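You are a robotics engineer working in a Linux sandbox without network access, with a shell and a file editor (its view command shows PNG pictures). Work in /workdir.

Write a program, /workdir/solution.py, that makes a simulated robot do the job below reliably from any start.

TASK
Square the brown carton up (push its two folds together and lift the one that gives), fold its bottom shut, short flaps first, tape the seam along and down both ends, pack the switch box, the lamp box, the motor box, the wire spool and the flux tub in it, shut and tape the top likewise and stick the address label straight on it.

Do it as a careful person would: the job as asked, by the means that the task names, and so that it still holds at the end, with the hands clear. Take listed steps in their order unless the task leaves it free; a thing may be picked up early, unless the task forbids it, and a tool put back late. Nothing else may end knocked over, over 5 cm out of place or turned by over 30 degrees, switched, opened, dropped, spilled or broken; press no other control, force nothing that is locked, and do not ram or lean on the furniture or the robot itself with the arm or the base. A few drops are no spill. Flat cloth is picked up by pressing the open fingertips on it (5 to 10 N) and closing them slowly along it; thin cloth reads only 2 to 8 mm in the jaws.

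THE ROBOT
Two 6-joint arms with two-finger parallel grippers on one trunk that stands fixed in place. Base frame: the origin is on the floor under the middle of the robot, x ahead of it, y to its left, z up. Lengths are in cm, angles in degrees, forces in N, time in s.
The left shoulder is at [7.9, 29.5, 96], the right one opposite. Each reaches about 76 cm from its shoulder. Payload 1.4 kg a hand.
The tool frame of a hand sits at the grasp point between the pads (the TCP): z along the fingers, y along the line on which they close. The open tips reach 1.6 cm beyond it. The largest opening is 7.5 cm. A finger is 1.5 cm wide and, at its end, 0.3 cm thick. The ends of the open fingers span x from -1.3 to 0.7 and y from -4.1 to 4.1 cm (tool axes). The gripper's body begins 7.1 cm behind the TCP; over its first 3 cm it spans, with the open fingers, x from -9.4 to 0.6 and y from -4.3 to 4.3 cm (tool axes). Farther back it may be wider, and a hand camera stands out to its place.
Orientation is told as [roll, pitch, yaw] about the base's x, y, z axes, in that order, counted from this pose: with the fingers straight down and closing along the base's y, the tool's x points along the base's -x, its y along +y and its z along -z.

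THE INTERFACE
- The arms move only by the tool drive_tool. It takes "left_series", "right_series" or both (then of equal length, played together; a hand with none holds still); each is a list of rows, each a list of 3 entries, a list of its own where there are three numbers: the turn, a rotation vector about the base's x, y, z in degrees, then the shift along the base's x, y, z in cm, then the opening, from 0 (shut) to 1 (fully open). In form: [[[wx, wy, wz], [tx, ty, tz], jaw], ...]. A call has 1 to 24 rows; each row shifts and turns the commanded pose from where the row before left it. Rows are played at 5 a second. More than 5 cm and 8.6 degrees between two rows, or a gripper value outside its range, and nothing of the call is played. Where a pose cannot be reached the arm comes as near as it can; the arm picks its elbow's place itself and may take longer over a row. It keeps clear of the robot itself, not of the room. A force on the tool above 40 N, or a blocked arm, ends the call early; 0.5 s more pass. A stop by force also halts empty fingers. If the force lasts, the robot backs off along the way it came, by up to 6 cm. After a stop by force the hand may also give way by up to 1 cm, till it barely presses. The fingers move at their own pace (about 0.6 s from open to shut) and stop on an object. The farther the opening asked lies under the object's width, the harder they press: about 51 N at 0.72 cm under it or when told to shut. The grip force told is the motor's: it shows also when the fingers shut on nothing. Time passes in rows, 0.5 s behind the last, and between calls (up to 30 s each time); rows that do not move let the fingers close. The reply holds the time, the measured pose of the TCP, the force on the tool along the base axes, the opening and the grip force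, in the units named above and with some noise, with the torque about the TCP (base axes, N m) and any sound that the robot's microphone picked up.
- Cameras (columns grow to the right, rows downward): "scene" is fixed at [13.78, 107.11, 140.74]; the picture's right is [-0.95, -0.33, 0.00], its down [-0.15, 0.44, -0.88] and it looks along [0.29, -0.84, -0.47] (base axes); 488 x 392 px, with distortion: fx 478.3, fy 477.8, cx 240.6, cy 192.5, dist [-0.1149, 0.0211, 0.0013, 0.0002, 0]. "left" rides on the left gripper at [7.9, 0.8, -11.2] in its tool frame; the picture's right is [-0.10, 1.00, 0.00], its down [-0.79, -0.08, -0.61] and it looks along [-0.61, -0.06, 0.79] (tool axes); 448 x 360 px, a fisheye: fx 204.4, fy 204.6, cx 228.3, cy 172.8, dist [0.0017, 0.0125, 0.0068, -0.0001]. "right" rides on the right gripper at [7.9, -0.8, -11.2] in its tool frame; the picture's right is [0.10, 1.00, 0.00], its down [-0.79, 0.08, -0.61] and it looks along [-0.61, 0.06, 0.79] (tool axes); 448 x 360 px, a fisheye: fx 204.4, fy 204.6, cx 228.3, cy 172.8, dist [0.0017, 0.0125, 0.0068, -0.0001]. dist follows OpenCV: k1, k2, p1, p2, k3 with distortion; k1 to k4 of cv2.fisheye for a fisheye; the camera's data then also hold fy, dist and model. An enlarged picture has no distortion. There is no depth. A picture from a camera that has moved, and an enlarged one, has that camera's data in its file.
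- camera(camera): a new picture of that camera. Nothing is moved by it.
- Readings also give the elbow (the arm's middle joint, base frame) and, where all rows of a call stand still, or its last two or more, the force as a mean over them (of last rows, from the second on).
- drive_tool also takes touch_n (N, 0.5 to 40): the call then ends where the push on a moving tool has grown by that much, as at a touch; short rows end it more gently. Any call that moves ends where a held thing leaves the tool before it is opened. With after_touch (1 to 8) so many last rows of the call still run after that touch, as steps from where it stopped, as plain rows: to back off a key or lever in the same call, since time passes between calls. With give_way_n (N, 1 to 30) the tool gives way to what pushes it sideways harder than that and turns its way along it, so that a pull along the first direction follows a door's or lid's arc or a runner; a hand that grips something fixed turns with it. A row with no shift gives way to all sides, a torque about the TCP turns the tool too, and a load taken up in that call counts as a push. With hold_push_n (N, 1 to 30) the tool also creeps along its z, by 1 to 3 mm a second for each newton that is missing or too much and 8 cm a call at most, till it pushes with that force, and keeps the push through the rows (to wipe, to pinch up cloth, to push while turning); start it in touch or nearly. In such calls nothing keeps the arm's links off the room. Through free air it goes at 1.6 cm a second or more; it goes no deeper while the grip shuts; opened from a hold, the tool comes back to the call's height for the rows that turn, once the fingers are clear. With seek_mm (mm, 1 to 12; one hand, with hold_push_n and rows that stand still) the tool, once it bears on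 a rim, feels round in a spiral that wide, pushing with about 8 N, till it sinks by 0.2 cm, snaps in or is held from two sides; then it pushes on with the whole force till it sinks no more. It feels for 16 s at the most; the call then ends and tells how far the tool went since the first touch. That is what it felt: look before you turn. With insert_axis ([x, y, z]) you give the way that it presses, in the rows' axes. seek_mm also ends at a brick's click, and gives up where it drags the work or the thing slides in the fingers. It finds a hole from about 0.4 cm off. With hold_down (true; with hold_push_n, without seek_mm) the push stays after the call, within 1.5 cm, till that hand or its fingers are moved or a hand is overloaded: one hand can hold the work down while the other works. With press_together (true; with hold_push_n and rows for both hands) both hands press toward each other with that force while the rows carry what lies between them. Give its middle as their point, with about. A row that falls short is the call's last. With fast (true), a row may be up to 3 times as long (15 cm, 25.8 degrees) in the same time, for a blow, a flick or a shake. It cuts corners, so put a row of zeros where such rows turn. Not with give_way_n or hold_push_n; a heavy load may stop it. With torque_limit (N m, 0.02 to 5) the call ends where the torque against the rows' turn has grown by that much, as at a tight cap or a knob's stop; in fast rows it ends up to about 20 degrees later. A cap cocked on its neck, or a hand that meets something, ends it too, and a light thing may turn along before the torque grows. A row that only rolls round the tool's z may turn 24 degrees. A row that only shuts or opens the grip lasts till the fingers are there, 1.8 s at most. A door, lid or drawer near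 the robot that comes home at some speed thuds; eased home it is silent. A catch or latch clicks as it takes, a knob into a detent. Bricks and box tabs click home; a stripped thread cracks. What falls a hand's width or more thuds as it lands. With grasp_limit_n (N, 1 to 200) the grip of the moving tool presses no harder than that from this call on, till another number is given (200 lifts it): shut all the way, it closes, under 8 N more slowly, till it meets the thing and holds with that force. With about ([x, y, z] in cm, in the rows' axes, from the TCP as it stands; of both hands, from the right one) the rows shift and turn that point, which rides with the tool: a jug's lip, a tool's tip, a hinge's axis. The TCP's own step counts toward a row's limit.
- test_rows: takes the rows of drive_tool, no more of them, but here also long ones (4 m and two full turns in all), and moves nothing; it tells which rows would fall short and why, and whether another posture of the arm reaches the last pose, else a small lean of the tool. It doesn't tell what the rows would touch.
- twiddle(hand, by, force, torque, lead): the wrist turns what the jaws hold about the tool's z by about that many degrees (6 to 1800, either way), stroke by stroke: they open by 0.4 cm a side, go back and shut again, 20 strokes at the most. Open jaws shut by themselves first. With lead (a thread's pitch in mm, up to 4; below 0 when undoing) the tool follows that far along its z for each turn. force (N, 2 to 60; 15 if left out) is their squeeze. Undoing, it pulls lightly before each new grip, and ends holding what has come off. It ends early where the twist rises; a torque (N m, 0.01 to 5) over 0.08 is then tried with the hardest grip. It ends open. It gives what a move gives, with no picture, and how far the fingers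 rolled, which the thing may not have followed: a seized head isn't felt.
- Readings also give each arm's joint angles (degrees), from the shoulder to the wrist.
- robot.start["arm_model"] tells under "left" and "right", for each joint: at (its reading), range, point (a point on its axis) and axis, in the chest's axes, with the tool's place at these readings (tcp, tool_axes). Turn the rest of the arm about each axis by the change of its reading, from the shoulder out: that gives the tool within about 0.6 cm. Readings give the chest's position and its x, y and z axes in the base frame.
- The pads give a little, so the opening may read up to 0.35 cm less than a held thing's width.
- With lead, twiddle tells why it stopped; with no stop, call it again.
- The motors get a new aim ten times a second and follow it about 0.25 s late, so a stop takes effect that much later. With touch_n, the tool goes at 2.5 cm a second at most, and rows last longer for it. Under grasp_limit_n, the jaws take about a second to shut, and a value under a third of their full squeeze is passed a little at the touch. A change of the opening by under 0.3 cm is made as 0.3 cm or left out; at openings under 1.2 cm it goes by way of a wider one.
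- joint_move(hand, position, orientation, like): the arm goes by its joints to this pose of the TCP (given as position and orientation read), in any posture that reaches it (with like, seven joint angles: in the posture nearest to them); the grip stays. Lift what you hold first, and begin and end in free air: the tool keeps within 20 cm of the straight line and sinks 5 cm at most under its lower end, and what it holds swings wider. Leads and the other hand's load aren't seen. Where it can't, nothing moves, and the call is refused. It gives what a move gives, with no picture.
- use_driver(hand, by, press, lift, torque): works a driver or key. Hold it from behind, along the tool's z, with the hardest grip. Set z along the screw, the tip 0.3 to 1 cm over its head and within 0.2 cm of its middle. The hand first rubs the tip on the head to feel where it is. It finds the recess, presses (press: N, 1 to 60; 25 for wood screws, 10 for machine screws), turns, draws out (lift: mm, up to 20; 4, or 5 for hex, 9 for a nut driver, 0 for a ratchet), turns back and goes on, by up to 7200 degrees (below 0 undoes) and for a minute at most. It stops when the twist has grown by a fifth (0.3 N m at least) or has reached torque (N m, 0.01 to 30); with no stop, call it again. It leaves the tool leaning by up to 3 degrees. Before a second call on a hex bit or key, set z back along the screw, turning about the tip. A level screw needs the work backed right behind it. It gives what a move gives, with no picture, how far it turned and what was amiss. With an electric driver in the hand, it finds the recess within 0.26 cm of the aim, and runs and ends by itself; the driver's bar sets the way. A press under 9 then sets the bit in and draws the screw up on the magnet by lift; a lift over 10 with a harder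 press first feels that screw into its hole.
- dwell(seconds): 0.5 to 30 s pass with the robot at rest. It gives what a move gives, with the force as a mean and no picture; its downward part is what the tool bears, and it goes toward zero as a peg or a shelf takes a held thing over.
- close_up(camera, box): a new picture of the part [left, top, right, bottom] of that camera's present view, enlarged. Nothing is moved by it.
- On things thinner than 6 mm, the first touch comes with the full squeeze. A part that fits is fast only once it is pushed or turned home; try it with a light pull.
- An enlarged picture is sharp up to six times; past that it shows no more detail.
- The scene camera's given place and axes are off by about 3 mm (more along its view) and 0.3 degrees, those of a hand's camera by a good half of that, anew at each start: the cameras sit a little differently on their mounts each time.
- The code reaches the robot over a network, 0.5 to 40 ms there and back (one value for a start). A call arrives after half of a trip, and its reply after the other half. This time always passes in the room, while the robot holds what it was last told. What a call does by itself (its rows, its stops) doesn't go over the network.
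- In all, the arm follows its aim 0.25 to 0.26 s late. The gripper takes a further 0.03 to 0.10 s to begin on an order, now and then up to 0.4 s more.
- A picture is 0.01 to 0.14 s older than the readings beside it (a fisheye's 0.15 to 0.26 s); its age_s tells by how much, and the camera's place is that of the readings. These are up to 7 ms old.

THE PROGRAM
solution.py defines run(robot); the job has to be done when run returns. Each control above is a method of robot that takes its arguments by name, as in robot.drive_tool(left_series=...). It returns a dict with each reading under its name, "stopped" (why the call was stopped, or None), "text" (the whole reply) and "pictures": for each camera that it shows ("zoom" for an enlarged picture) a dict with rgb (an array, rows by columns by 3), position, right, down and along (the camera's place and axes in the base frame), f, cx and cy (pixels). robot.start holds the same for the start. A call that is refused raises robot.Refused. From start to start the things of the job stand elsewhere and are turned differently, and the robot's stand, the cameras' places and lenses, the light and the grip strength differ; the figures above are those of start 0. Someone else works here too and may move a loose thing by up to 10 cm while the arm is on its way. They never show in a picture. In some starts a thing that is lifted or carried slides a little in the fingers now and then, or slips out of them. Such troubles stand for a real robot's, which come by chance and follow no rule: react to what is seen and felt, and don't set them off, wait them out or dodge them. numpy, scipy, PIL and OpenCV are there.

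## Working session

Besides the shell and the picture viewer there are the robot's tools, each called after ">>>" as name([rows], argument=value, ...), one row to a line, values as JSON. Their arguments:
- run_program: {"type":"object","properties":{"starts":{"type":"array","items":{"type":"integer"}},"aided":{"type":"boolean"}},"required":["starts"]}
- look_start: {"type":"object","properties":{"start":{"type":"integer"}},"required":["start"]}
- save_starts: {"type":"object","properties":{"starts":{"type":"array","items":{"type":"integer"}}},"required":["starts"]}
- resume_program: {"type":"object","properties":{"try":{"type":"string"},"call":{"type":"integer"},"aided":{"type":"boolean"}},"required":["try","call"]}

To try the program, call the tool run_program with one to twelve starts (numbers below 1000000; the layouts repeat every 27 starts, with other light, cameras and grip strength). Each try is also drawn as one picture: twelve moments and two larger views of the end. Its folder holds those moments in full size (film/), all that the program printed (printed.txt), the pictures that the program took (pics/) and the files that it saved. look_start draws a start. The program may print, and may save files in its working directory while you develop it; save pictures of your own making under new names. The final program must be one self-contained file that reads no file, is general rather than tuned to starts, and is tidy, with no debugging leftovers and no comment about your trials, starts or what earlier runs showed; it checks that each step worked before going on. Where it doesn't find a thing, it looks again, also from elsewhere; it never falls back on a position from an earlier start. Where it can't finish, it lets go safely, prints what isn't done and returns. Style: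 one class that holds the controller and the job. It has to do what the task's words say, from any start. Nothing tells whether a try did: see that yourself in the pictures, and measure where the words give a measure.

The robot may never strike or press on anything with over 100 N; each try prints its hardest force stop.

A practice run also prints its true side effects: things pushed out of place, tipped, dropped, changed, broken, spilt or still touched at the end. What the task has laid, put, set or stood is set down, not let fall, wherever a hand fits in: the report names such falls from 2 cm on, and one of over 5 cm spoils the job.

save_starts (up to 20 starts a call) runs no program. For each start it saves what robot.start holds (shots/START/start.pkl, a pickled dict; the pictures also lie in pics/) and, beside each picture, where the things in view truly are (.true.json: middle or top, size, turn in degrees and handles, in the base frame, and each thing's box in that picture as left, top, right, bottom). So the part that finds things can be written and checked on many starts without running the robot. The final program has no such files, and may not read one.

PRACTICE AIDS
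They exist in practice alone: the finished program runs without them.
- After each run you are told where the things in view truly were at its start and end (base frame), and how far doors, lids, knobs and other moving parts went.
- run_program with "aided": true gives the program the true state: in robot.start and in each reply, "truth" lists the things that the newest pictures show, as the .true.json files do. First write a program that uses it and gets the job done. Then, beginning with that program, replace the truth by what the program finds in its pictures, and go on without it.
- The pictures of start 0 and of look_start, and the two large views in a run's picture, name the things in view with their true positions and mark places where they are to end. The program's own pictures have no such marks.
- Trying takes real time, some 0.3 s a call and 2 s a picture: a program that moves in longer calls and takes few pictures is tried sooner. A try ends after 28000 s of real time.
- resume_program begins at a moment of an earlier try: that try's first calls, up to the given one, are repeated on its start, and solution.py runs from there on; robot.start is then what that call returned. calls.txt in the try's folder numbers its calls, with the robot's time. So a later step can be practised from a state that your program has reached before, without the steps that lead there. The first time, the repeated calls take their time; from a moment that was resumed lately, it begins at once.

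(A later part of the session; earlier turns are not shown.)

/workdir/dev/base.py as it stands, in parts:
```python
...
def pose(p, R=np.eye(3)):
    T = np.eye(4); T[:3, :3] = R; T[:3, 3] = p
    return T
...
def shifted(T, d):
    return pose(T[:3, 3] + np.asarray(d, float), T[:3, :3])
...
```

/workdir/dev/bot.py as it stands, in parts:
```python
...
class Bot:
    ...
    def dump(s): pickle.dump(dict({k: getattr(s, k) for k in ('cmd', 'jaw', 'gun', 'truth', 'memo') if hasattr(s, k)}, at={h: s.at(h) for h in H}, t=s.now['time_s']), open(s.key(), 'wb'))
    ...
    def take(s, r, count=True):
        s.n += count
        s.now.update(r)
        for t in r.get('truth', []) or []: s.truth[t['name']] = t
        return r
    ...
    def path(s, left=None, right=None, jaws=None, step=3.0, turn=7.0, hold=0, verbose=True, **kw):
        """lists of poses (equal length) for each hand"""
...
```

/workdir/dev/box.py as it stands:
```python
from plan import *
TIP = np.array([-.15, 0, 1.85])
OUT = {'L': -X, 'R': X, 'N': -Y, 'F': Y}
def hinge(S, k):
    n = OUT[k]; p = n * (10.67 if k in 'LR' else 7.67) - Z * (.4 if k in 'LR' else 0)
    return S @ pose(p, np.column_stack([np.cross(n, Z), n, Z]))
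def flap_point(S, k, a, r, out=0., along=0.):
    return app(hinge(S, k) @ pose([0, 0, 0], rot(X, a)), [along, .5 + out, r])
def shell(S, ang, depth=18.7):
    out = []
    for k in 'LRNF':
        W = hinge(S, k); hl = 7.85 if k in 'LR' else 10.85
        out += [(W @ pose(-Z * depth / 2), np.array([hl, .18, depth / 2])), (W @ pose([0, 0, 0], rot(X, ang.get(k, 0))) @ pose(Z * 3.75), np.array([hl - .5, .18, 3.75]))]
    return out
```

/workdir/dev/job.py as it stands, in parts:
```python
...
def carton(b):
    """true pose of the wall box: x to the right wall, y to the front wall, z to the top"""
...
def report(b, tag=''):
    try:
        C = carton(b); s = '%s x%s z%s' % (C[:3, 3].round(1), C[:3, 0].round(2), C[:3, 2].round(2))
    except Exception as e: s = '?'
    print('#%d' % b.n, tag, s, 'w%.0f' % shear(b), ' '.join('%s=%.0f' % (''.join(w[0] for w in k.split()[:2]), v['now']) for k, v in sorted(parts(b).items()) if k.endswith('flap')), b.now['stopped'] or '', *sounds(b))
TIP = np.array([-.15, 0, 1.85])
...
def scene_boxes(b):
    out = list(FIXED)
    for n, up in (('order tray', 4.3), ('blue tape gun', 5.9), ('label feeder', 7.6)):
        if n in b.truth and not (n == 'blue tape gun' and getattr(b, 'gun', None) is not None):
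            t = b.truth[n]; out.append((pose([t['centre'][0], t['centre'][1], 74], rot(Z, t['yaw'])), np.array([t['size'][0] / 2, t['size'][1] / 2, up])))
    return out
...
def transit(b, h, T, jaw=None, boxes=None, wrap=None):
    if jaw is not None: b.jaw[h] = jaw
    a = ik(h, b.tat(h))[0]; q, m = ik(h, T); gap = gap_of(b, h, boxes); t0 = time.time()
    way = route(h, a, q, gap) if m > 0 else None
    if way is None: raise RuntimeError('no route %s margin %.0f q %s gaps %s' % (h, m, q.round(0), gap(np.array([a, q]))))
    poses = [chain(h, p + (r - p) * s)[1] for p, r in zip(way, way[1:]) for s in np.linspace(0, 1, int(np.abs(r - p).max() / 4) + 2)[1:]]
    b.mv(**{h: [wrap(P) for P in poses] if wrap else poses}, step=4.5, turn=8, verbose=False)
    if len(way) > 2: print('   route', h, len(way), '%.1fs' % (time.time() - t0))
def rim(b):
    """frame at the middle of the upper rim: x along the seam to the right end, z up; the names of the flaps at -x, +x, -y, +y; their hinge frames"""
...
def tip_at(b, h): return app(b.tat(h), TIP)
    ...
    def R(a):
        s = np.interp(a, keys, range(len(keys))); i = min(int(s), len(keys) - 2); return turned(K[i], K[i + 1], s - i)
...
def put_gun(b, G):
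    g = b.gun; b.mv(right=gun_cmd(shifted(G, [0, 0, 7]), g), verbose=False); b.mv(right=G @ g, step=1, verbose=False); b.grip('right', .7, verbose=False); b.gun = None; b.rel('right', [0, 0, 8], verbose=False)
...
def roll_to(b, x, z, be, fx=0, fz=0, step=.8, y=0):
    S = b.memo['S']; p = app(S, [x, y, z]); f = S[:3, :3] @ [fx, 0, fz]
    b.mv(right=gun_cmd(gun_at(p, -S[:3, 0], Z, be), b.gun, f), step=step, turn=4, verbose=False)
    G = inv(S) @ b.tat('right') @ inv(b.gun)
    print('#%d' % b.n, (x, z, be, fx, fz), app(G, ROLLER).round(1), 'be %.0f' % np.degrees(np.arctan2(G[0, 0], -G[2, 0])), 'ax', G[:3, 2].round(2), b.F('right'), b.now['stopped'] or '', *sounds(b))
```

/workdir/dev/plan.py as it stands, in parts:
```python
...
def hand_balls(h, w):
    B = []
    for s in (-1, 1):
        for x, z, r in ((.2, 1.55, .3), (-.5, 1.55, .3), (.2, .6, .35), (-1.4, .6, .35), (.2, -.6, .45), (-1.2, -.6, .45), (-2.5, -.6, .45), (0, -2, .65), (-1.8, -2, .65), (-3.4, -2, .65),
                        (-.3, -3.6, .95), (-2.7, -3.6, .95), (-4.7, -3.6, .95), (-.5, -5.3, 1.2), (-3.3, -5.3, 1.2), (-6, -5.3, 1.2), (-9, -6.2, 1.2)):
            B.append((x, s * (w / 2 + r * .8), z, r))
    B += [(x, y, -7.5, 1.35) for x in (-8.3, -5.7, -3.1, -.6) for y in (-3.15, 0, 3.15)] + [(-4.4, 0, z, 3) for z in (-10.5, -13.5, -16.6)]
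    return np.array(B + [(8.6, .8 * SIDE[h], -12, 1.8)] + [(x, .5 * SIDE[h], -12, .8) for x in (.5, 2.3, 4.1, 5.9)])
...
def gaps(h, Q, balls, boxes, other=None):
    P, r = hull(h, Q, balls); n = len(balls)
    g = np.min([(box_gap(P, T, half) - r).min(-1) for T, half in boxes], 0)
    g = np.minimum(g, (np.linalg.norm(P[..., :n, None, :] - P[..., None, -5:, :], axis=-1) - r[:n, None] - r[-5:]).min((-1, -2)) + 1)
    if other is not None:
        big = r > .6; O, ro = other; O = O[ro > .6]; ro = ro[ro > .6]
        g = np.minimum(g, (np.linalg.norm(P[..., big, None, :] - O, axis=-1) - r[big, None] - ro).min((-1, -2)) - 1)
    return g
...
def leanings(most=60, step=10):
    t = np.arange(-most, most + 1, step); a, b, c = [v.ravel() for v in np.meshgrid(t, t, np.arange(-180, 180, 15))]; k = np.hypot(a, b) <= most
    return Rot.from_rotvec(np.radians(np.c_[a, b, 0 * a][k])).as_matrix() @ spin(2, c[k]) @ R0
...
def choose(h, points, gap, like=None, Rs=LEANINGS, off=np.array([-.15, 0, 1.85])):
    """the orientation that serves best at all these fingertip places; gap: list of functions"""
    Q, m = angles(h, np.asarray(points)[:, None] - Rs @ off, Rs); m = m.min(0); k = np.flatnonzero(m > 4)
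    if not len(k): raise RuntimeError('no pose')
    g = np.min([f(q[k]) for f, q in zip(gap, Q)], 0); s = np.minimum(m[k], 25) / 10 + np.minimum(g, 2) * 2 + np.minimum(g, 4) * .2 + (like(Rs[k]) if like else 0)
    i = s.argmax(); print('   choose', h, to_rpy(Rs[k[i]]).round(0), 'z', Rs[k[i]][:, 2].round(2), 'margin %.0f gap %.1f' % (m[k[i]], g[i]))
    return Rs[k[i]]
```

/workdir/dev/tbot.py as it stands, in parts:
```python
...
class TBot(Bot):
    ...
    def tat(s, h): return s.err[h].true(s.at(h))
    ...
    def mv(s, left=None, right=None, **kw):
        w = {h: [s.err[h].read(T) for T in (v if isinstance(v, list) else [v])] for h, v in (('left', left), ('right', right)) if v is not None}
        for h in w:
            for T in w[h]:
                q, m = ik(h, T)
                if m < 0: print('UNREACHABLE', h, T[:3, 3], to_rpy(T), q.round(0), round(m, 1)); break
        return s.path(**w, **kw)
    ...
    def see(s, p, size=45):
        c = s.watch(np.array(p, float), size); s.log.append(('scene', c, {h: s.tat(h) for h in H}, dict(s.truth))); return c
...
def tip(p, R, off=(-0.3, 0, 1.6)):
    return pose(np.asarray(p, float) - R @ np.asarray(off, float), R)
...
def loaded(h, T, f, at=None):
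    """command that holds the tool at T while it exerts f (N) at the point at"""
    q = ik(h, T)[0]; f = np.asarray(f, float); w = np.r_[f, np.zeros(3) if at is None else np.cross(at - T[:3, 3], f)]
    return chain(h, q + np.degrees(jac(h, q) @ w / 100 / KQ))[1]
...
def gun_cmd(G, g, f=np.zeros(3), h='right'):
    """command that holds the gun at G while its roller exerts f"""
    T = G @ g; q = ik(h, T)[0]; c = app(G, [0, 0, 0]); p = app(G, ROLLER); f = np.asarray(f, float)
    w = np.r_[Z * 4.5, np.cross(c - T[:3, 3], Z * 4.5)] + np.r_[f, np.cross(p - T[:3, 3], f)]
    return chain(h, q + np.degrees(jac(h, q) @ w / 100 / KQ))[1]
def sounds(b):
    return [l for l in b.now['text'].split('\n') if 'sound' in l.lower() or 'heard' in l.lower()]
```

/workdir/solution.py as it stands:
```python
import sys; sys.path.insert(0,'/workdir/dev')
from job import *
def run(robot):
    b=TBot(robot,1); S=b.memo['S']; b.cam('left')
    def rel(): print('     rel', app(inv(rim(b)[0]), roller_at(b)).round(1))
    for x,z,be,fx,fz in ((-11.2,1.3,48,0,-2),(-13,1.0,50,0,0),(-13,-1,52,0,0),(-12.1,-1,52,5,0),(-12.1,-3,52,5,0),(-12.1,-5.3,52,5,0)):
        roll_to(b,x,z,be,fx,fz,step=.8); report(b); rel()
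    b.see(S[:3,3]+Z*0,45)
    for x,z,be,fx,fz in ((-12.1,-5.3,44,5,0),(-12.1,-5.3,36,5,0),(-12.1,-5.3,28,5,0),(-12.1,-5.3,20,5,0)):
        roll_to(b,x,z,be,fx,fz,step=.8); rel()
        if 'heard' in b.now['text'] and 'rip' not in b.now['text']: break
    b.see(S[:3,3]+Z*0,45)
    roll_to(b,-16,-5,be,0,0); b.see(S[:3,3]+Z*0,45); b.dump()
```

View /workdir/m.png

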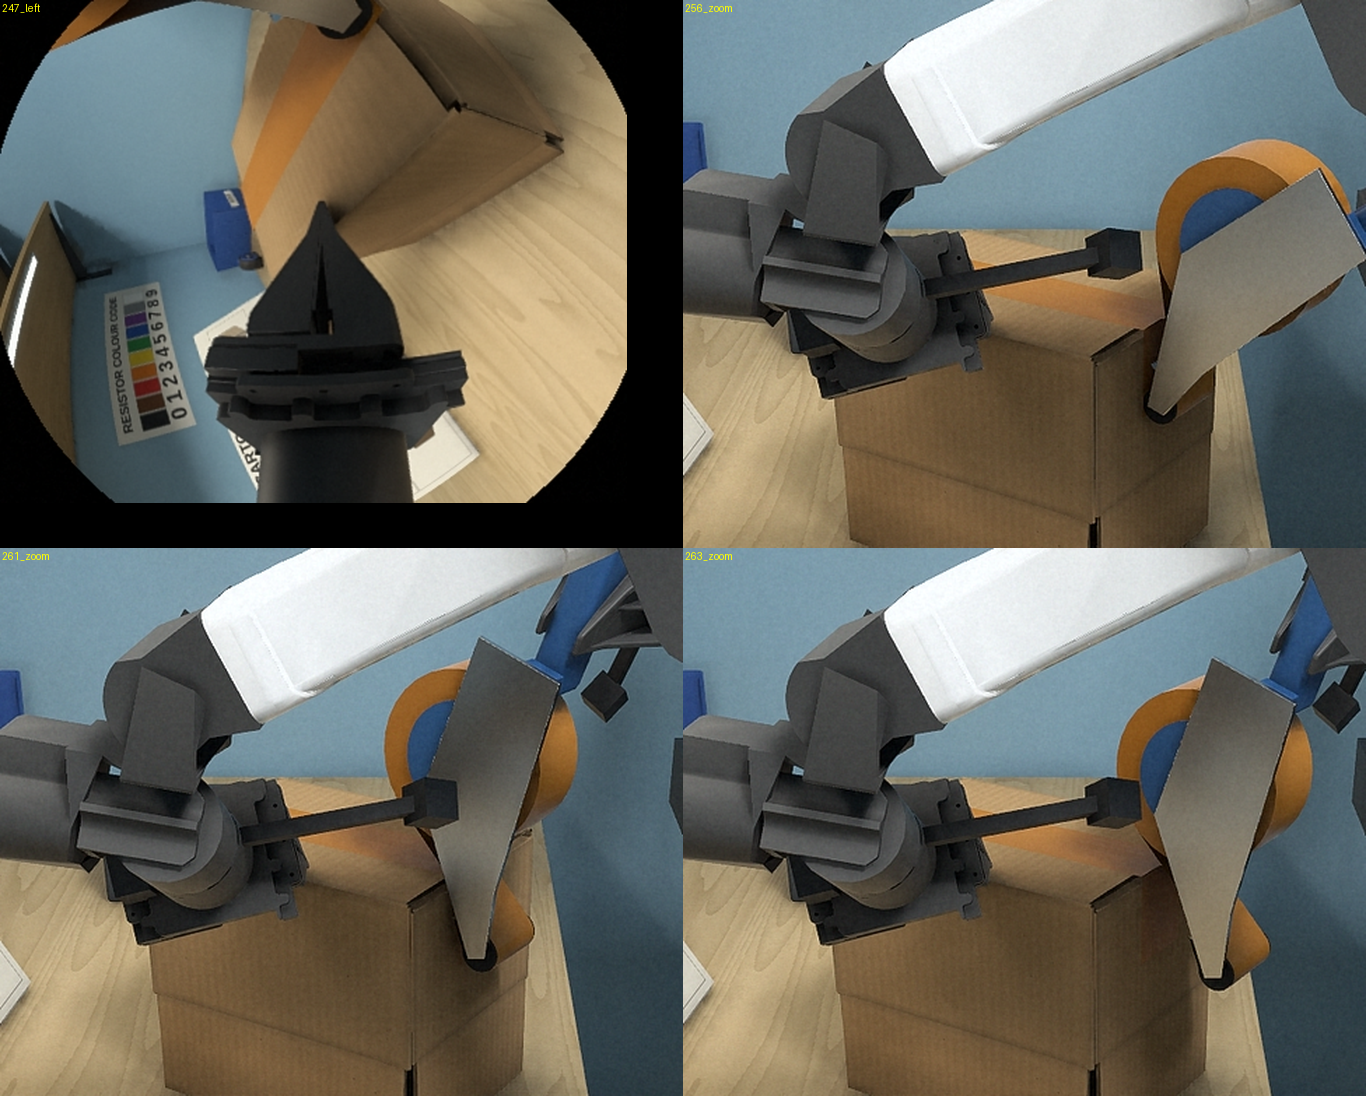

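```bash
cd /workdir; grep -l "pivot(b\|tumble(b" runs/0*/solution.py; for r in 032 033 034 035; do echo == $r; grep -h "pivot\|tumble" runs/${r}_start1/solution.py | cut -c1-200; cut -c1-150 runs/${r}_start1/printed.txt | head -24; done
```

```text
runs/031_start1/solution.py
runs/033_start1/solution.py
== 032
#2  [44.5 12.6 81.9] x[ 0.01 -1.   -0.  ] z[1.   0.01 0.  ] w85 bb=0 bt=0 lb=0 lt=0 rb=0 rt=0 
#3 F6 dz0.0 [45.  12.7 81.9] x[ 0.04 -1.   -0.  ] z[1.   0.04 0.  ] w90 bb=0 fb=0 lb=0 lt=0 rb=0 rt=0 
      [-0.3 10.7  0.8] [  0.3 -10.3   1.1] [-2.13, 6.41, 4.12] [-1.8, -7.65, 1.67]
#4 F6 dz1.0 [44.7 12.5 81.9] x[ 0.04 -1.    0.  ] z[ 1.    0.04 -0.  ] w90 bb=0 fb=0 lb=0 lt=0 rb=0 rt=0 
      [-0.5 10.6  0.8] [  0.1 -10.5   1.2] [1.11, 4.78, -3.35] [0.28, -4.67, -2.59]
#5 F6 dz2.0 [44.6 12.4 82.2] x[ 0.03 -1.    0.03] z[1.   0.03 0.  ] w88 bb=0 bt=0 lb=0 lt=0 rb=0 rt=0 
      [-0.4 10.5  1.8] [ -0.2 -10.6   1.9] [0.58, 4.15, -1.87] [0.74, -4.86, -1.63]
#6 F6 dz3.0 [44.6 12.4 82.7] x[ 0.03 -1.    0.08] z[1.   0.03 0.  ] w84 bb=0 bt=0 lb=0 lt=0 rb=0 rt=0 
      [-0.3 10.4  2.7] [ -0.1 -10.5   3. ] [0.28, 5.09, -2.39] [1.35, -4.82, -1.67]
#7 F6 dz4.0 [44.6 12.5 83.4] x[ 0.03 -0.99  0.14] z[ 1.    0.03 -0.  ] w81 bb=0 bt=0 lb=0 lt=0 rb=0 rt=0 
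      [-0.4 10.4  3.7] [ -0.  -10.4   4.2] [1.06, 5.23, -2.36] [0.96, -4.77, -1.68]
#8 F6 dz0.0 [44.9 12.5 81.9] x[ 0.05 -1.   -0.  ] z[ 1.    0.05 -0.  ] w89 bb=0 fb=0 lb=0 lt=0 rb=0 rt=0 
      [-0.3 10.5 -0. ] [  0.4 -10.5   1. ] [-0.85, 5.93, 2.05] [-1.62, -7.0, 3.22]
#9 F12 dz0.0 [44.9 12.6 81.9] x[ 0.05 -1.   -0.  ] z[1.   0.05 0.  ] w89 bb=0 fb=0 lb=0 lt=0 rb=0 rt=0 
      [-0.3 10.5 -0.1] [  0.4 -10.3   1.1] [-0.18, 11.58, -0.1] [-0.86, -12.34, 0.92]
#10 F12 dz1.0 [44.8 12.5 81.9] x[ 0.04 -1.    0.01] z[1.   0.04 0.  ] w89 bb=0 bt=0 lb=0 lt=0 rb=0 rt=0 
      [-0.5 10.3  0.7] [  0.1 -10.4   1.3] [0.98, 10.25, -2.29] [1.64, -10.12, -2.58]
#11 F12 dz2.0 [44.8 12.5 82.5] x[ 0.03 -1.    0.06] z[1.   0.03 0.  ] w86 bb=0 bt=0 lb=0 lt=0 rb=0 rt=0 
      [-0.4 10.3  1.7] [  0.1 -10.4   2.4] [0.64, 10.69, -1.87] [0.01, -10.55, -1.98]
#12 F12 dz3.0 [44.9 12.6 83.2] x[ 0.05 -0.99  0.13] z[1.   0.05 0.  ] w81 bb=0 bt=0 lb=0 lt=0 rb=0 rt=0 
      [-0.4 10.3  2.7] [  0.3 -10.2   3.9] [1.22, 9.76, -2.39] [0.01, -11.3, -1.15]
#13 F12 dz4.0 [45.2 12.8 84.4] x[ 0.08 -0.97  0.24] z[ 1.    0.08 -0.  ] w72 bb=0 bt=0 lb=0 lt=0 rb=0 rt=0 
      [-0.5 10.1  3.7] [ 0.9 -9.9  6.2] [0.01, 10.07, -1.37] [0.82, -10.4, 0.25]
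#14 F12 dz0.0 [46.  12.4 82.6] x[ 0.15 -0.99  0.08] z[0.99 0.15 0.  ] w78 bb=0 bt=0 lb=0 lt=0 rb=0 rt=0 
== 033
    pivot(b,(-3.7,-3),[(0,8,-45),(0.5,12,-40),(1.5,15,-35),(2.5,17,-30),(3,18.5,-20),(3,18.5,-15),(3,16.2,-15)]); b.see([42,4,86],55); report(b)
#2  [44.5 12.6 81.9] x[ 0.01 -1.   -0.  ] z[1.   0.01 0.  ] w85 bb=0 bt=0 lb=0 lt=0 rb=0 rt=0 
#5 squeezed [45.2 11.9 84. ] x[ 0.08 -0.97  0.22] z[ 1.    0.08 -0.  ] w65 bb=0 fb=0 lb=0 lt=0 rb=0 rt=0 
      tips [-11.4   1.9  -4.5] [ 7.9  5.8 -5.4]
#6 0 8.0 [45.  12.5 85.3] x[ 0.09 -0.94  0.34] z[1.  0.1 0. ] w59 bb=0 fb=0 lb=0 lt=0 rb=0 
      tips [-10.   -0.9  -4.5] [ 7.8  4.5 -5.4]
#7 0 12.0 [45.1 13.3 85.2] x[ 0.06 -0.94  0.33] z[1.   0.07 0.  ] w58 bb=0 fb=0 lb=0 lt=0 rb=0 rt=0 
      tips [-7.6 -4.6 -4.4] [ 9.9  1.1 -5.4]
#8 2 15.0 [46.7 16.5 81.5] x[ 0.02 -1.   -0.  ] z[1.   0.02 0.  ] w71 bb=0 bt=0 fb=0 lb=0 rb=0 
      tips [-4.9 -8.6 -5.4] [13.  -9.  -5.5]
#9 2 17.0 [46.7 16.6 81.5] x[ 0.02 -1.   -0.  ] z[1.   0.02 0.  ] w71 bb=0 bt=0 lb=0 lt=0 rb=0 
      tips [ -4.7 -11.   -4.4] [ 12.7 -11.5  -4.6]
#10 3 18.5 [46.7 16.6 81.5] x[ 0.02 -1.   -0.  ] z[1.   0.02 0.  ] w71 bb=0 bt=0 lb=0 lt=0 rb=0 
      tips [ -4.7 -12.6  -3.6] [ 12.9 -13.1  -4. ]
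#11 3 18.5 [46.7 16.6 81.5] x[ 0.02 -1.   -0.  ] z[1.   0.02 0.  ] w71 bb=0 bt=0 lb=0 lt=0 rb=0 
      tips [ -4.8 -12.6  -3.5] [ 12.8 -13.1  -3.9]
#12 3 16.2 [46.7 16.6 81.5] x[ 0.02 -1.   -0.  ] z[1.   0.02 0.  ] w71 bb=0 bt=0 lb=0 lt=0 rb=0 
      tips [ -4.7 -10.5  -3.5] [ 12.7 -10.9  -3.9]
#13 free [46.7 16.5 81.5] x[ 0.01 -1.   -0.  ] z[1.   0.01 0.  ] w71 bb=0 lb=0 lt=0 rb=0 rt=0 
      tips [-9.7 -9.  -2.9] [17.8 -8.8 -2.9]
#15  [46.7 16.5 81.5] x[ 0.01 -1.   -0.  ] z[1.   0.01 0.  ] w71 bb=0 lb=0 lt=0 rb=0 rt=0 
== 034
#2  [44.5 12.6 81.9] x[ 0.01 -1.   -0.  ] z[1.   0.01 0.  ] w85 bb=0 bt=0 lb=0 lt=0 rb=0 rt=0 
Traceback (most recent call last):
  File "solution.py", line 5, in run
    stand(b,(43,4)); b.see([42,4,86],55); report(b)
    ~~~~~^^^^^^^^^^
  File "/workdir/dev/job.py", line 76, in stand
    b.sw(left=K @ g(25, 6), right=pose([34, -24, 96], rpy(0, -20, 0)), jaws={'left': .7}, verbose=False)
    ~~~~^^^^^^^^^^^^^^^^^^^^^^^^^^^^^^^^^^^^^^^^^^^^^^^^^^^^^^^^^^^^^^^^^^^^^^^^^^^^^^^^^^^^^^^^^^^^^^^^
  File "/workdir/dev/tbot.py", line 40, in sw
    w = {h: s.joint_way(h, s.err[h].read(v)) for h, v in (('left', left), ('right', right)) if v is not None}
            ~~~~~~~~~~~^^^^^^^^^^^^^^^^^^^^^
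  File "/workdir/dev/bot.py", line 77, in joint_way
    assert m > 0, (h, b, m)
           ^^^^^
AssertionError: ('left', array([ 60.37, -34.78, 177.58, -31.85, 110.93, -66.2 ]), np.float64(-2.5799083790813597))
== 035
#2  [44.5 12.6 81.9] x[ 0.01 -1.   -0.  ] z[1.   0.01 0.  ] w85 bb=0 bt=0 lb=0 lt=0 rb=0 rt=0 
#4 at flap [45.8  9.5 80.7] x[ 0.02 -1.   -0.  ] z[1.   0.02 0.  ] w58 bb=2 bt=0 fb=0 lb=0 lt=0 rb=0 
#4 t63  l [32.8 11.4 89.6] [  63.  -14. -115.] e [-0.2 -0.1  0.1] [-0. -0. -0.] F [ 0.2 -0.1  4.1] w 5.21 
#5 t65  l [33.  11.3 89.9] [  64.  -14. -115.] e [-0.1 -0.1  0.4] [-0. -1. -0.] F [-0.8  0.7  1.2] w 0.28 
#5 pinched [47.1  9.4 81.4] x[ 0.08 -1.   -0.  ] z[ 1.    0.08 -0.03] w65 bb=-4 bt=0 fb=0 lb=0 lt=0 rb=0 
#6 lift 0.0 [47.3  6.7 86.8] x[ 0.36 -0.93 -0.01] z[ 0.8   0.31 -0.51] w68 bb=-5 bt=0 fb=0 lb=0 rb=0 
#7 lift 0.3 [48.3  5.5 89. ] x[ 0.58 -0.82 -0.04] z[ 0.48  0.37 -0.8 ] w69 bb=-4 bt=0 fb=0 lb=0 rb=0 
#8 lift 0.7 [50.7  6.1 88.2] x[ 0.7  -0.71 -0.  ] z[ 0.23  0.23 -0.94] w56 bb=1 bt=0 fb=0 lb=0 rb=0 
#10 t71  l [ 52.1   7.8 102.6] [  7. -37. -49.] e [ 3.  -0.9  4. ] [ -3. -11.  -0.] F [ 2.9 -1.3  6.8] w 0.21 
#10 down [51.8  5.8 87.8] x[ 0.7  -0.71 -0.  ] z[ 0.16  0.16 -0.97] w46 bb=5 bt=0 fb=0 lb=0 rb=-1 
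#11 open [50.3  6.7 88.7] x[ 0.69 -0.72 -0.  ] z[ 0.28  0.27 -0.92] w63 bb=2 bt=0 fb=0 lb=0 rb=-1 
#12 off [50.4  7.4 88.7] x[ 0.7  -0.72 -0.  ] z[ 0.26  0.25 -0.93] w66 bb=2 fb=0 lb=0 lt=-1 rb=-1 
#13  [50.4  7.4 88.7] x[ 0.69 -0.72 -0.  ] z[ 0.26  0.25 -0.93] w66 bb=2 fb=0 lb=0 lt=-1 rb=-1 
```

```bash
cd /workdir; cat >> dev/job.py <<'E'
def flip(b, px=-2.5, pz=-4.6, F=6, way=None):
    S, _ = rim(b); K = shifted(S, -Z * 5.6); e = S[:3, 0]; n = S[:3, 1]; p0 = app(K, [px, 0, pz]); R = {}; off = {}
    slab = [(K, np.array([16, 7.85, 18]))]
    pts = [p0 + e * dx + Z * (z - (pz + 13.1)) for dx, z in way]
    for h in H:
        sg = SIDE[h]; P = [p + sg * n * 7.85 for p in [p0] + pts[::2]]; B = hand_balls(h, 0); B = B[B[:, 2] < -1]
        R[h] = choose(h, P, [lambda Q: gaps(h, Q, B, scene_boxes(b) + slab)] * len(P), like=lambda Rs: -3 * sg * Rs[:, :, 2] @ n, Rs=leanings(80, 10))
        transit(b, h, tip(P[0] + sg * n * 3, R[h], TIP), jaw=0)
    bias = {h: np.zeros(3) for h in H}
    def go(ps, gap, F, tag=''):
        b.mv(**{h: [loaded(h, tip(p + SIDE[h] * n * (8.1 + gap), R[h], TIP), -SIDE[h] * n * F + bias[h], p + SIDE[h] * n * 8.1) for p in ps] for h in H}, step=1, verbose=False)
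        C = carton(b); a = np.degrees(np.arctan2(-C[:3, 2] @ e, -C[2, 2])); txt = ''
        for h in H:
            d = ps[-1] + SIDE[h] * n * 8.1 - tip_at(b, h); txt += ' e%s on%s' % ((S[:3, :3].T @ d).round(1), app(inv(C), tip_at(b, h)).round(1))
            if F: bias[h] = np.clip(bias[h] + (d - n * (d @ n)) * 1.2, -2, 2)
        print('#%d' % b.n, tag, 'angle %.0f' % a, C[:3, 3].round(1), txt, *sounds(b))
    go([p0], .7, 0, 'near'); go([p0], 0, F / 2); go([p0], 0, F, 'squeezed')
    for p, w in zip(pts, way): go([p], 0, F, str(w))
    b.see(K[:3, 3], 50)
    go([pts[-1]], 0, 0, 'loose'); go([pts[-1]], 3, 0, 'free')
E
cat > solution.py <<'E'
import sys; sys.path.insert(0,'/workdir/dev')
from job import *
def run(robot):
    b=TBot(robot,1); S=b.memo['S']; g=b.gun
    roll_to(b,-17,5,10,0,0,step=2); T=b.tat('left'); b.mv(left=[T,shifted(T,Z*2),shifted(T,[-4,10,4])],step=2,verbose=False)
    G=pose([39,-30,76.9],rot(Z,-75)); transit(b,'right',shifted(G,Z*8)@g,wrap=lambda P: gun_cmd(P@inv(g),g)); put_gun(b,G); b.see([44,0,84],70); report(b,'gun down'); print(b.truth['blue tape gun'])
    flip(b,way=[(0,10),(1,12),(3,14),(5,15.5),(5,16.5),(4,17.5),(4,18.5),(4,17),(6,15),(8,13),(9,11),(9,10.1)]); b.see([44,0,84],55); report(b); b.dump()
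E
```

```text
(no output)
```

>>> resume_program(try="058_start1", call=208, aided=true)

```text
start 1: the program ran to its end; ended at 349 s after 32 calls; force stops 0; side effects: parcel goods was pushed out of place; picture: runs/059_start1/film.png
truly, at the start (base frame, cm): brown carton middle [52.3, 15.6, 74.2], turned -91.0 degrees; switch box middle [48.6, 40.3, 75.6], turned -82.0 degrees; brown carton inside top [47.3, 15.6, 81.8], turned -91.0 degrees; lamp box middle [56.7, 44.7, 75.7], turned 7.0 degrees; motor box middle [56.8, 37.1, 76.1], turned 2.0 degrees; wire spool middle [40.8, 43.7, 75.8], turned 95.0 degrees; flux tub middle [41.6, 35.7, 76.3], turned -85.0 degrees; address label middle [60.3, -36.1, 81.5], turned -87.0 degrees; brown carton back bottom flap middle [42.8, 0.7, 75.1], turned to 0.0 degrees (shut 90.0, open 0.0); brown carton front bottom flap middle [42.9, 15.7, 74.2], turned to 0.0 degrees (shut 90.0, open 0.0); brown carton left bottom flap middle [43.3, 18.7, 74.8], turned to 0.0 degrees (shut 90.0, open 0.0); brown carton back wall middle [52.1, 0.6, 75.1], turned to 178.0 degrees (shut 90.0, open 0.0); brown carton left wall middle [52.3, 18.6, 74.8], turned to 2.0 degrees (shut 90.0, open 0.0); order tray middle [49.1, 40.3, 74.6], turned -85.0 degrees; blue tape gun middle [51.7, -18.1, 76.9], turned 11.0 degrees; brown carton back top flap middle [61.5, 0.5, 75.1], turned to 0.0 degrees (shut 90.0, open 0.0)
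truly, at the end (base frame, cm): brown carton middle [41.7, -5.1, 87.1], turned -27.0 degrees; switch box middle [48.7, 51.7, 75.6], turned -81.0 degrees; brown carton inside top [45.2, 1.7, 92.1], turned -27.0 degrees; lamp box middle [56.6, 58.8, 75.7], turned 5.0 degrees; motor box middle [56.1, 54.8, 76.1], turned 3.0 degrees; wire spool middle [40.9, 54.9, 75.8], turned 96.0 degrees; flux tub middle [41.7, 47.5, 76.3], turned -73.0 degrees; address label middle [60.3, -36.1, 81.5], turned -87.0 degrees; brown carton back wall middle [48.7, 8.5, 87.1], turned to 90.6 degrees (shut 90.0, open 0.0); brown carton front top flap middle [41.7, -5.1, 77.8], turned to 1.1 degrees (shut 90.0, open 0.0); brown carton back top flap middle [48.7, 8.6, 77.8], turned to -0.1 degrees (shut 90.0, open 0.0); brown carton front bottom flap middle [43.4, -1.7, 92.7], turned to 90.3 degrees (shut 90.0, open 0.0); brown carton back bottom flap middle [47.0, 5.1, 92.7], turned to 90.1 degrees (shut 90.0, open 0.0); brown carton right top flap middle [54.8, -3.1, 78.2], turned to 0.0 degrees (shut 90.0, open 0.0); brown carton left bottom flap middle [39.1, 4.8, 92.3], turned to 90.0 degrees (shut 90.0, open 0.0); brown carton left wall middle [35.7, 6.5, 87.1], turned to 89.4 degrees (shut 90.0, open 0.0)
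truly, parts that move: brown carton back bottom flap turns from 90 (shut) to 0 (open) degrees: 0 at the start, 0 to 90.3 on the way, 90.1 at the end; brown carton front bottom flap turns from 90 (shut) to 0 (open) degrees: 0 at the start, 0 to 90.4 on the way, 90.3 at the end; brown carton left bottom flap turns from 90 (shut) to 0 (open) degrees: 0 at the start, 0 to 91 on the way, 90 at the end; brown carton back wall turns from 90 (shut) to 0 (open) degrees: 178 at the start, 90.6 to 178 on the way, 90.6 at the end; brown carton left wall turns from 90 (shut) to 0 (open) degrees: 2 at the start, 2 to 89.4 on the way, 89.4 at the end; brown carton back top flap turns from 90 (shut) to 0 (open) degrees: 0 at the start, -1.3 to 0 on the way, -0.1 at the end; brown carton left top flap turns from 90 (shut) to 0 (open) degrees: 0 at the start, 0 to 0 on the way, 0 at the end; brown carton right wall turns from 90 (shut) to 0 (open) degrees: 89.4 at the start, 89.4 to 89.4 on the way, 89.4 at the end
, 10, 0, 0) [-17.    0.4   5.1] be 10 ax [-0.   -1.   -0.01] [-1.1 -1.1 -6. ] 
   route right 4 14.7s
#10 gun down [45.7  2.4 87.1] x[ 0.86 -0.51 -0.  ] z[-0.  0. -1.] w89 bb=90 bt=-1 fb=90 lb=90 lt=0 
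{'name': 'blue tape gun', 'centre': [38.4, -30.3, 76.9], 'size': [30.7, 12.5, 5.8], 'yaw': -75.0, 'tilt': 0, 'foot_top_z': [74.0, 79.8], 'handles': [[34.4, -21.7, 76.9]]}
   choose left [-69.  21.  16.] z [ 0.13 -0.93 -0.33] margin 20 gap 2.1
   choose right [ 67. -11. -22.] z [ 0.41  0.82 -0.39] margin 34 gap 2.2
   route right 4 15.6s
#14 near angle 0 [45.7  2.4 87.1]  e[ 0.1 -0.8  0.2] on[-2.6 -8.9  4.8] e[-0.1  0.8 -0.1] on[-2.4  8.9  4.5]
#15  angle 0 [45.4  2.3 87.1]  e[0.2 0.6 0.1] on[-2.2 -8.   4.7] e[-0.6 -0.2 -0.5] on[-2.2  7.6  4.1]
#16 squeezed angle 0 [45.4  2.2 87.1]  e[ 0.2  0.7 -0.1] on[-2.1 -7.8  4.6] e[-0.2 -0.2 -0.2] on[-2.6  7.5  4.4]
#17 (0, 10) angle 0 [45.4  2.2 87.1]  e[0.2 0.7 0.1] on[-2.  -7.9  3.2] e[ 0.1 -0.1  0.1] on[-3.   7.5  3.2]
#18 (1, 12) angle 0 [45.3  2.2 87.1]  e[0.2 0.7 0.1] on[-1.  -7.9  1.2] e[ 0.3 -0.1  0.2] on[-2.2  7.5  1.3]
#19 (3, 14) angle 0 [45.3  2.1 87.1]  e[ 0.2  0.7 -0.1] on[ 1.2 -7.9 -1. ] e[-0.1 -0.2 -0.1] on[ 0.2  7.5 -1. ]
#20 (5, 15.5) angle 0 [45.2  2.  87.2]  e[-0.   0.7 -0.6] on[ 3.4 -7.8 -2.8] e[ 0.2 -0.2  0.2] on[ 1.9  7.5 -2.2]
#21 (5, 16.5) angle 0 [45.3  2.  87.1]  e[0.  0.6 0.4] on[ 3.2 -7.9 -3. ] e[-0.1 -0.2  0. ] on[ 2.1  7.4 -3.4]
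#22 (4, 17.5) angle 0 [45.3  2.  87.1]  e[-0.1  0.6  0.3] on[ 2.4 -7.9 -4.1] e[-0.2 -0.2 -0.2] on[ 1.3  7.4 -4.6]
#23 (4, 18.5) angle 0 [45.2  2.  87.1]  e[-0.   0.7  0.2] on[ 2.3 -7.9 -5.2] e[-0.  -0.1  0.1] on[ 1.1  7.4 -5.3]
#24 (4, 17) angle 0 [45.3  2.  87.1]  e[-0.3  0.6 -1.2] on[ 2.6 -7.9 -5.1] e[ 0.  -0.2 -0.3] on[ 1.   7.4 -4.2]
#25 (6, 15) angle 0 [45.3  1.9 87.1]  e[0.2 0.7 0.3] on[ 4.  -7.8 -1.6] e[ 0.2 -0.2  0.1] on[ 2.8  7.5 -1.8]
#26 (8, 13) angle 0 [45.2  1.8 87.1]  e[0.1 0.7 0.1] on[ 6.1 -7.8  0.2] e[ 0.1 -0.2 -0.1] on[4.9 7.5 0. ]
#27 (9, 11) angle 0 [45.2  1.8 87.1]  e[ 0.1  0.6 -0.1] on[ 7.  -7.8  2. ] e[ 0.1 -0.2 -0.1] on[6.  7.5 2. ]
#28 (9, 10.1) angle 0 [45.2  1.8 87.1]  e[ 0.   0.7 -0. ] on[ 7.1 -7.7  3. ] e[ 0.1 -0.2  0. ] on[6.  7.5 3. ]
#30 loose angle 0 [45.2  1.7 87.1]  e[-0.2 -0.   0.3] on[ 7.4 -8.5  3.3] e[0.1 0.1 0.3] on[5.9 7.7 3.3]
#31 free angle 0 [45.2  1.7 87.1]  e[-0.4 -3.1  0.3] on[  7.7 -11.5   3.3] e[0.1 3.1 0.5] on[ 5.7 10.8  3.5]
#32  [45.2  1.7 87.1] x[ 0.89 -0.45 -0.  ] z[-0.  0. -1.] w89 bb=90 bt=-0 fb=90 lb=90 lt=0
```

```bash
cd /workdir; cat > solution.py <<'E'
import sys; sys.path.insert(0,'/workdir/dev')
from job import *
def run(robot):
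    b=TBot(robot,1); b.see([44,0,84],55); S,_=rim(b); K=shifted(S,-Z*5.6); e=S[:3,0]; n=S[:3,1]; R={h:b.tat(h)[:3,:3] for h in H}; p0=app(K,[-2.5,0,-4.6])
    def go(p,F,step=1):
        b.mv(**{h: loaded(h, tip(p + SIDE[h] * n * 8.1, R[h], TIP), -SIDE[h] * n * F, p + SIDE[h] * n * 8.1) for h in H}, step=step, verbose=False)
        C = carton(b); a = np.degrees(np.arctan2(-C[:3, 2] @ e, -C[2, 2]))
        print('#%d F%d'%(b.n,F),'angle %.0f'%a,C[:3,3].round(1),*[app(inv(C), tip_at(b, h)).round(1) for h in H],*[(S[:3,:3].T@b.F(h)).round(1) for h in H],b.now['stopped'] or '')
    for F in (10,15,22):
        go(p0,F); go(p0+Z*1.5,F); go(p0+Z*3,F); b.take(b.r.dwell(seconds=3)); go(p0+Z*3,F); b.see([44,0,84],45); go(p0,F); go(p0,2)
    b.dump()
E
```

```text
(no output)
```

>>> resume_program(try="059_start1", call=224, aided=true)

```text
start 1: the program ran to its end; ended at 366 s after 26 calls; force stops 0; side effects: parcel goods was pushed out of place; parcel is still touched; parcel back is still touched; picture: runs/060_start1/film.png
truly, at the start (base frame, cm): brown carton middle [52.3, 15.6, 74.2], turned -91.0 degrees; switch box middle [48.6, 40.3, 75.6], turned -82.0 degrees; brown carton inside top [47.3, 15.6, 81.8], turned -91.0 degrees; lamp box middle [56.7, 44.7, 75.7], turned 7.0 degrees; motor box middle [56.8, 37.1, 76.1], turned 2.0 degrees; wire spool middle [40.8, 43.7, 75.8], turned 95.0 degrees; flux tub middle [41.6, 35.7, 76.3], turned -85.0 degrees; address label middle [60.3, -36.1, 81.5], turned -87.0 degrees; brown carton back bottom flap middle [42.8, 0.7, 75.1], turned to 0.0 degrees (shut 90.0, open 0.0); brown carton front bottom flap middle [42.9, 15.7, 74.2], turned to 0.0 degrees (shut 90.0, open 0.0); brown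 carton left bottom flap middle [43.3, 18.7, 74.8], turned to 0.0 degrees (shut 90.0, open 0.0); brown carton back wall middle [52.1, 0.6, 75.1], turned to 178.0 degrees (shut 90.0, open 0.0); brown carton left wall middle [52.3, 18.6, 74.8], turned to 2.0 degrees (shut 90.0, open 0.0); order tray middle [49.1, 40.3, 74.6], turned -85.0 degrees; blue tape gun middle [51.7, -18.1, 76.9], turned 11.0 degrees; brown carton back top flap middle [61.5, 0.5, 75.1], turned to 0.0 degrees (shut 90.0, open 0.0)
truly, at the end (base frame, cm): brown carton middle [45.1, -6.3, 87.1], turned -23.0 degrees; switch box middle [48.7, 51.7, 75.6], turned -81.0 degrees; brown carton inside top [48.1, 0.8, 92.1], turned -23.0 degrees; lamp box middle [56.6, 58.8, 75.7], turned 5.0 degrees; motor box middle [56.1, 54.8, 76.1], turned 3.0 degrees; wire spool middle [40.9, 54.9, 75.8], turned 96.0 degrees; flux tub middle [41.7, 47.5, 76.3], turned -73.0 degrees; address label middle [60.3, -36.1, 81.5], turned -87.0 degrees; brown carton back wall middle [51.2, 7.8, 87.1], turned to 90.6 degrees (shut 90.0, open 0.0); brown carton front top flap middle [45.1, -6.2, 77.8], turned to 1.4 degrees (shut 90.0, open 0.0); brown carton back top flap middle [51.1, 7.8, 77.8], turned to 1.1 degrees (shut 90.0, open 0.0); brown carton left wall middle [38.3, 4.9, 87.1], turned to 89.4 degrees (shut 90.0, open 0.0); brown carton left top flap middle [38.3, 4.9, 78.2], turned to -0.0 degrees (shut 90.0, open 0.0); brown carton front bottom flap middle [46.6, -2.8, 92.7], turned to 90.2 degrees (shut 90.0, open 0.0); brown carton left bottom flap middle [41.8, 3.4, 92.3], turned to 89.9 degrees (shut 90.0, open 0.0); brown carton back bottom flap middle [49.7, 4.3, 92.7], turned to 90.0 degrees (shut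 90.0, open 0.0)
truly, parts that move: brown carton back bottom flap turns from 90 (shut) to 0 (open) degrees: 0 at the start, 0 to 90.2 on the way, 90 at the end; brown carton front bottom flap turns from 90 (shut) to 0 (open) degrees: 0 at the start, 0 to 90.3 on the way, 90.2 at the end; brown carton left bottom flap turns from 90 (shut) to 0 (open) degrees: 0 at the start, 0 to 90.1 on the way, 89.9 at the end; brown carton back wall turns from 90 (shut) to 0 (open) degrees: 178 at the start, 90.6 to 178 on the way, 90.6 at the end; brown carton left wall turns from 90 (shut) to 0 (open) degrees: 2 at the start, 2 to 89.4 on the way, 89.4 at the end; brown carton back top flap turns from 90 (shut) to 0 (open) degrees: 0 at the start, -1.1 to 6.7 on the way, 1.1 at the end; brown carton left top flap turns from 90 (shut) to 0 (open) degrees: 0 at the start, 0 to 0 on the way, -0 at the end; brown carton right wall turns from 90 (shut) to 0 (open) degrees: 89.4 at the start, 89.4 to 89.4 on the way, 89.4 at the end
STATE nearest 14 0.06572595368400583
#3 F10 angle 0 [45.4  2.1 87.1] [-2.4 -7.7  4.6] [-2.5  7.4  4. ] [-2.7  5.3  1.7] [-2.3 -8.3  2.9] 
#4 F10 angle 0 [45.4  2.1 87.1] [-2.4 -7.7  3.4] [-2.5  7.4  2.7] [ 0.7  7.7 -0.7] [ 2.  -8.3 -2.3] 
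#5 F10 angle 0 [45.4  2.1 87.1] [-2.3 -7.7  2. ] [-2.5  7.4  1. ] [ 0.2  6.9 -2.7] [ 1.7 -8.  -2.9] 
#7 F10 angle 0 [45.4  2.1 87.1] [-2.3 -7.7  2. ] [-2.5  7.4  1. ] [-0.4  7.6 -0.4] [ 0.4 -7.6 -1.4] 
#9 F10 angle 0 [45.4  2.1 87.1] [-2.3 -7.7  4.4] [-2.5  7.4  3.9] [-0.7  7.7  1.7] [-0.2 -8.2  2.4] 
#10 F2 angle 0 [45.4  2.  87.1] [-2.3 -7.9  4.6] [-2.8  7.5  4.1] [-0.9 -0.   0.4] [ 0.4 -0.3  3.7] 
#11 F15 angle 0 [45.4  2.  87.1] [-2.5 -7.5  4.5] [-2.4  7.4  4.1] [-2.1 12.1  2.3] [ -0.1 -13.6   0.8] 
#12 F15 angle 0 [45.3  2.  87.2] [-2.4 -7.5  3.4] [-2.4  7.3  2.8] [ 1.2 14.1 -2.4] [  1.5 -14.5   0.8] 
#13 F15 angle 0 [45.4  2.  87.1] [-2.4 -7.5  1.8] [-2.4  7.3  1.1] [ 0.1 13.  -2.2] [  1.8 -12.3  -1.8] 
#15 F15 angle 0 [45.4  2.  87.1] [-2.4 -7.5  1.8] [-2.4  7.3  1.1] [-1.3 12.2 -1.4] [  1.  -12.5  -1.2] 
#17 F15 angle 0 [45.4  2.  87.1] [-2.4 -7.5  1.9] [-2.4  7.4  3.9] [-0.5 10.5  4. ] [ -0.1 -13.4   1.5] 
#18 F2 angle 0 [45.4  2.  87.1] [-2.  -8.   4.1] [-2.6  7.5  4.2] [-0.5  1.1  0.9] [ 1.7 -1.1 -0.5] 
#19 F22 angle 0 [45.4  2.  87.2] [-2.5 -7.3  4.3] [-2.4  7.3  4.1] [-0.8 17.6 -0.6] [  0.4 -18.6  -0.3] 
#20 F22 angle -0 [45.8  2.1 87.2] [-2.6 -7.3  3.3] [-2.3  7.4  2.3] [-1.2 16.9 -2.5] [  2.  -20.2  -1.2] 
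#21 F22 angle -4 [47.6  2.7 88.3] [-3.6 -7.3  2.4] [-3.2  7.6  1.1] [-4.4 16.8 -4.5] [  4.3 -17.2   1.1] 
#23 F22 angle -28 [46.6  4.2 89.7] [-3.7 -7.7  2.5] [-3.6  8.   0.9] [-4.9  4.6 -6. ] [ 7.2 -4.8  3.3] 
#25 F22 angle -36 [46.1  5.1 88.5] [-3.9 -7.9  2.7] [-3.5  8.1  1.2] [-9.9  1.4  0.2] [ 3.6 -3.7  7.3] 
#26 F2 angle 0 [48.1  0.8 87.1] [-5.3 -8.1  5.1] [-5.3  7.5  4.1] [-4.5 -2.5  2.1] [-1.6 -1.6  0.5]
```

```bash
cd /workdir; cat > solution.py <<'E'
import sys; sys.path.insert(0,'/workdir/dev')
from job import *
def run(robot):
    b=TBot(robot,1); b.see([44,0,84],55); S,_=rim(b); h='left'
    b.mv(left=shifted(b.tat(h),[0,4,14]),verbose=False)
    b.mv(left=tip([40,8,99],rpy(0,-20,-30),TIP),verbose=False)
    for name,R,jaw in (('vertical',rpy(0,0,-30),0),('pitch -10',rpy(0,-10,-30),0),('pitch -40',rpy(0,-40,-30),0),('roll 10',rot(Z,-30)@rpy(-10,0,0),0),('roll 35',rot(Z,-30)@rpy(-35,0,0),0),('open -40',rpy(0,-40,-30),.6)):
        S,_=rim(b); p=app(S,[-6,0,.1]); b.mv(left=tip(p+Z*3,R,TIP),jaws={h:jaw},verbose=False); out=[]
        for d in (0,2.5,-2.5,0):
            q=p+S[:3,0]*d; b.mv(left=loaded(h,tip(q,R,TIP),-Z*12,q),step=1,verbose=False)
            out.append('%5.1f/%4.1f F%4.1f'%(app(inv(S),tip_at(b,h))[0]+6,app(inv(S),rim(b)[0][:3,3])[0],b.F(h)@S[:3,0]))
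        print(name,' | '.join(out),b.F(h)[2]); b.mv(left=[b.tat(h),tip(p+Z*3,R,TIP)],verbose=False)
    b.dump()
E
```

```text
(no output)
```

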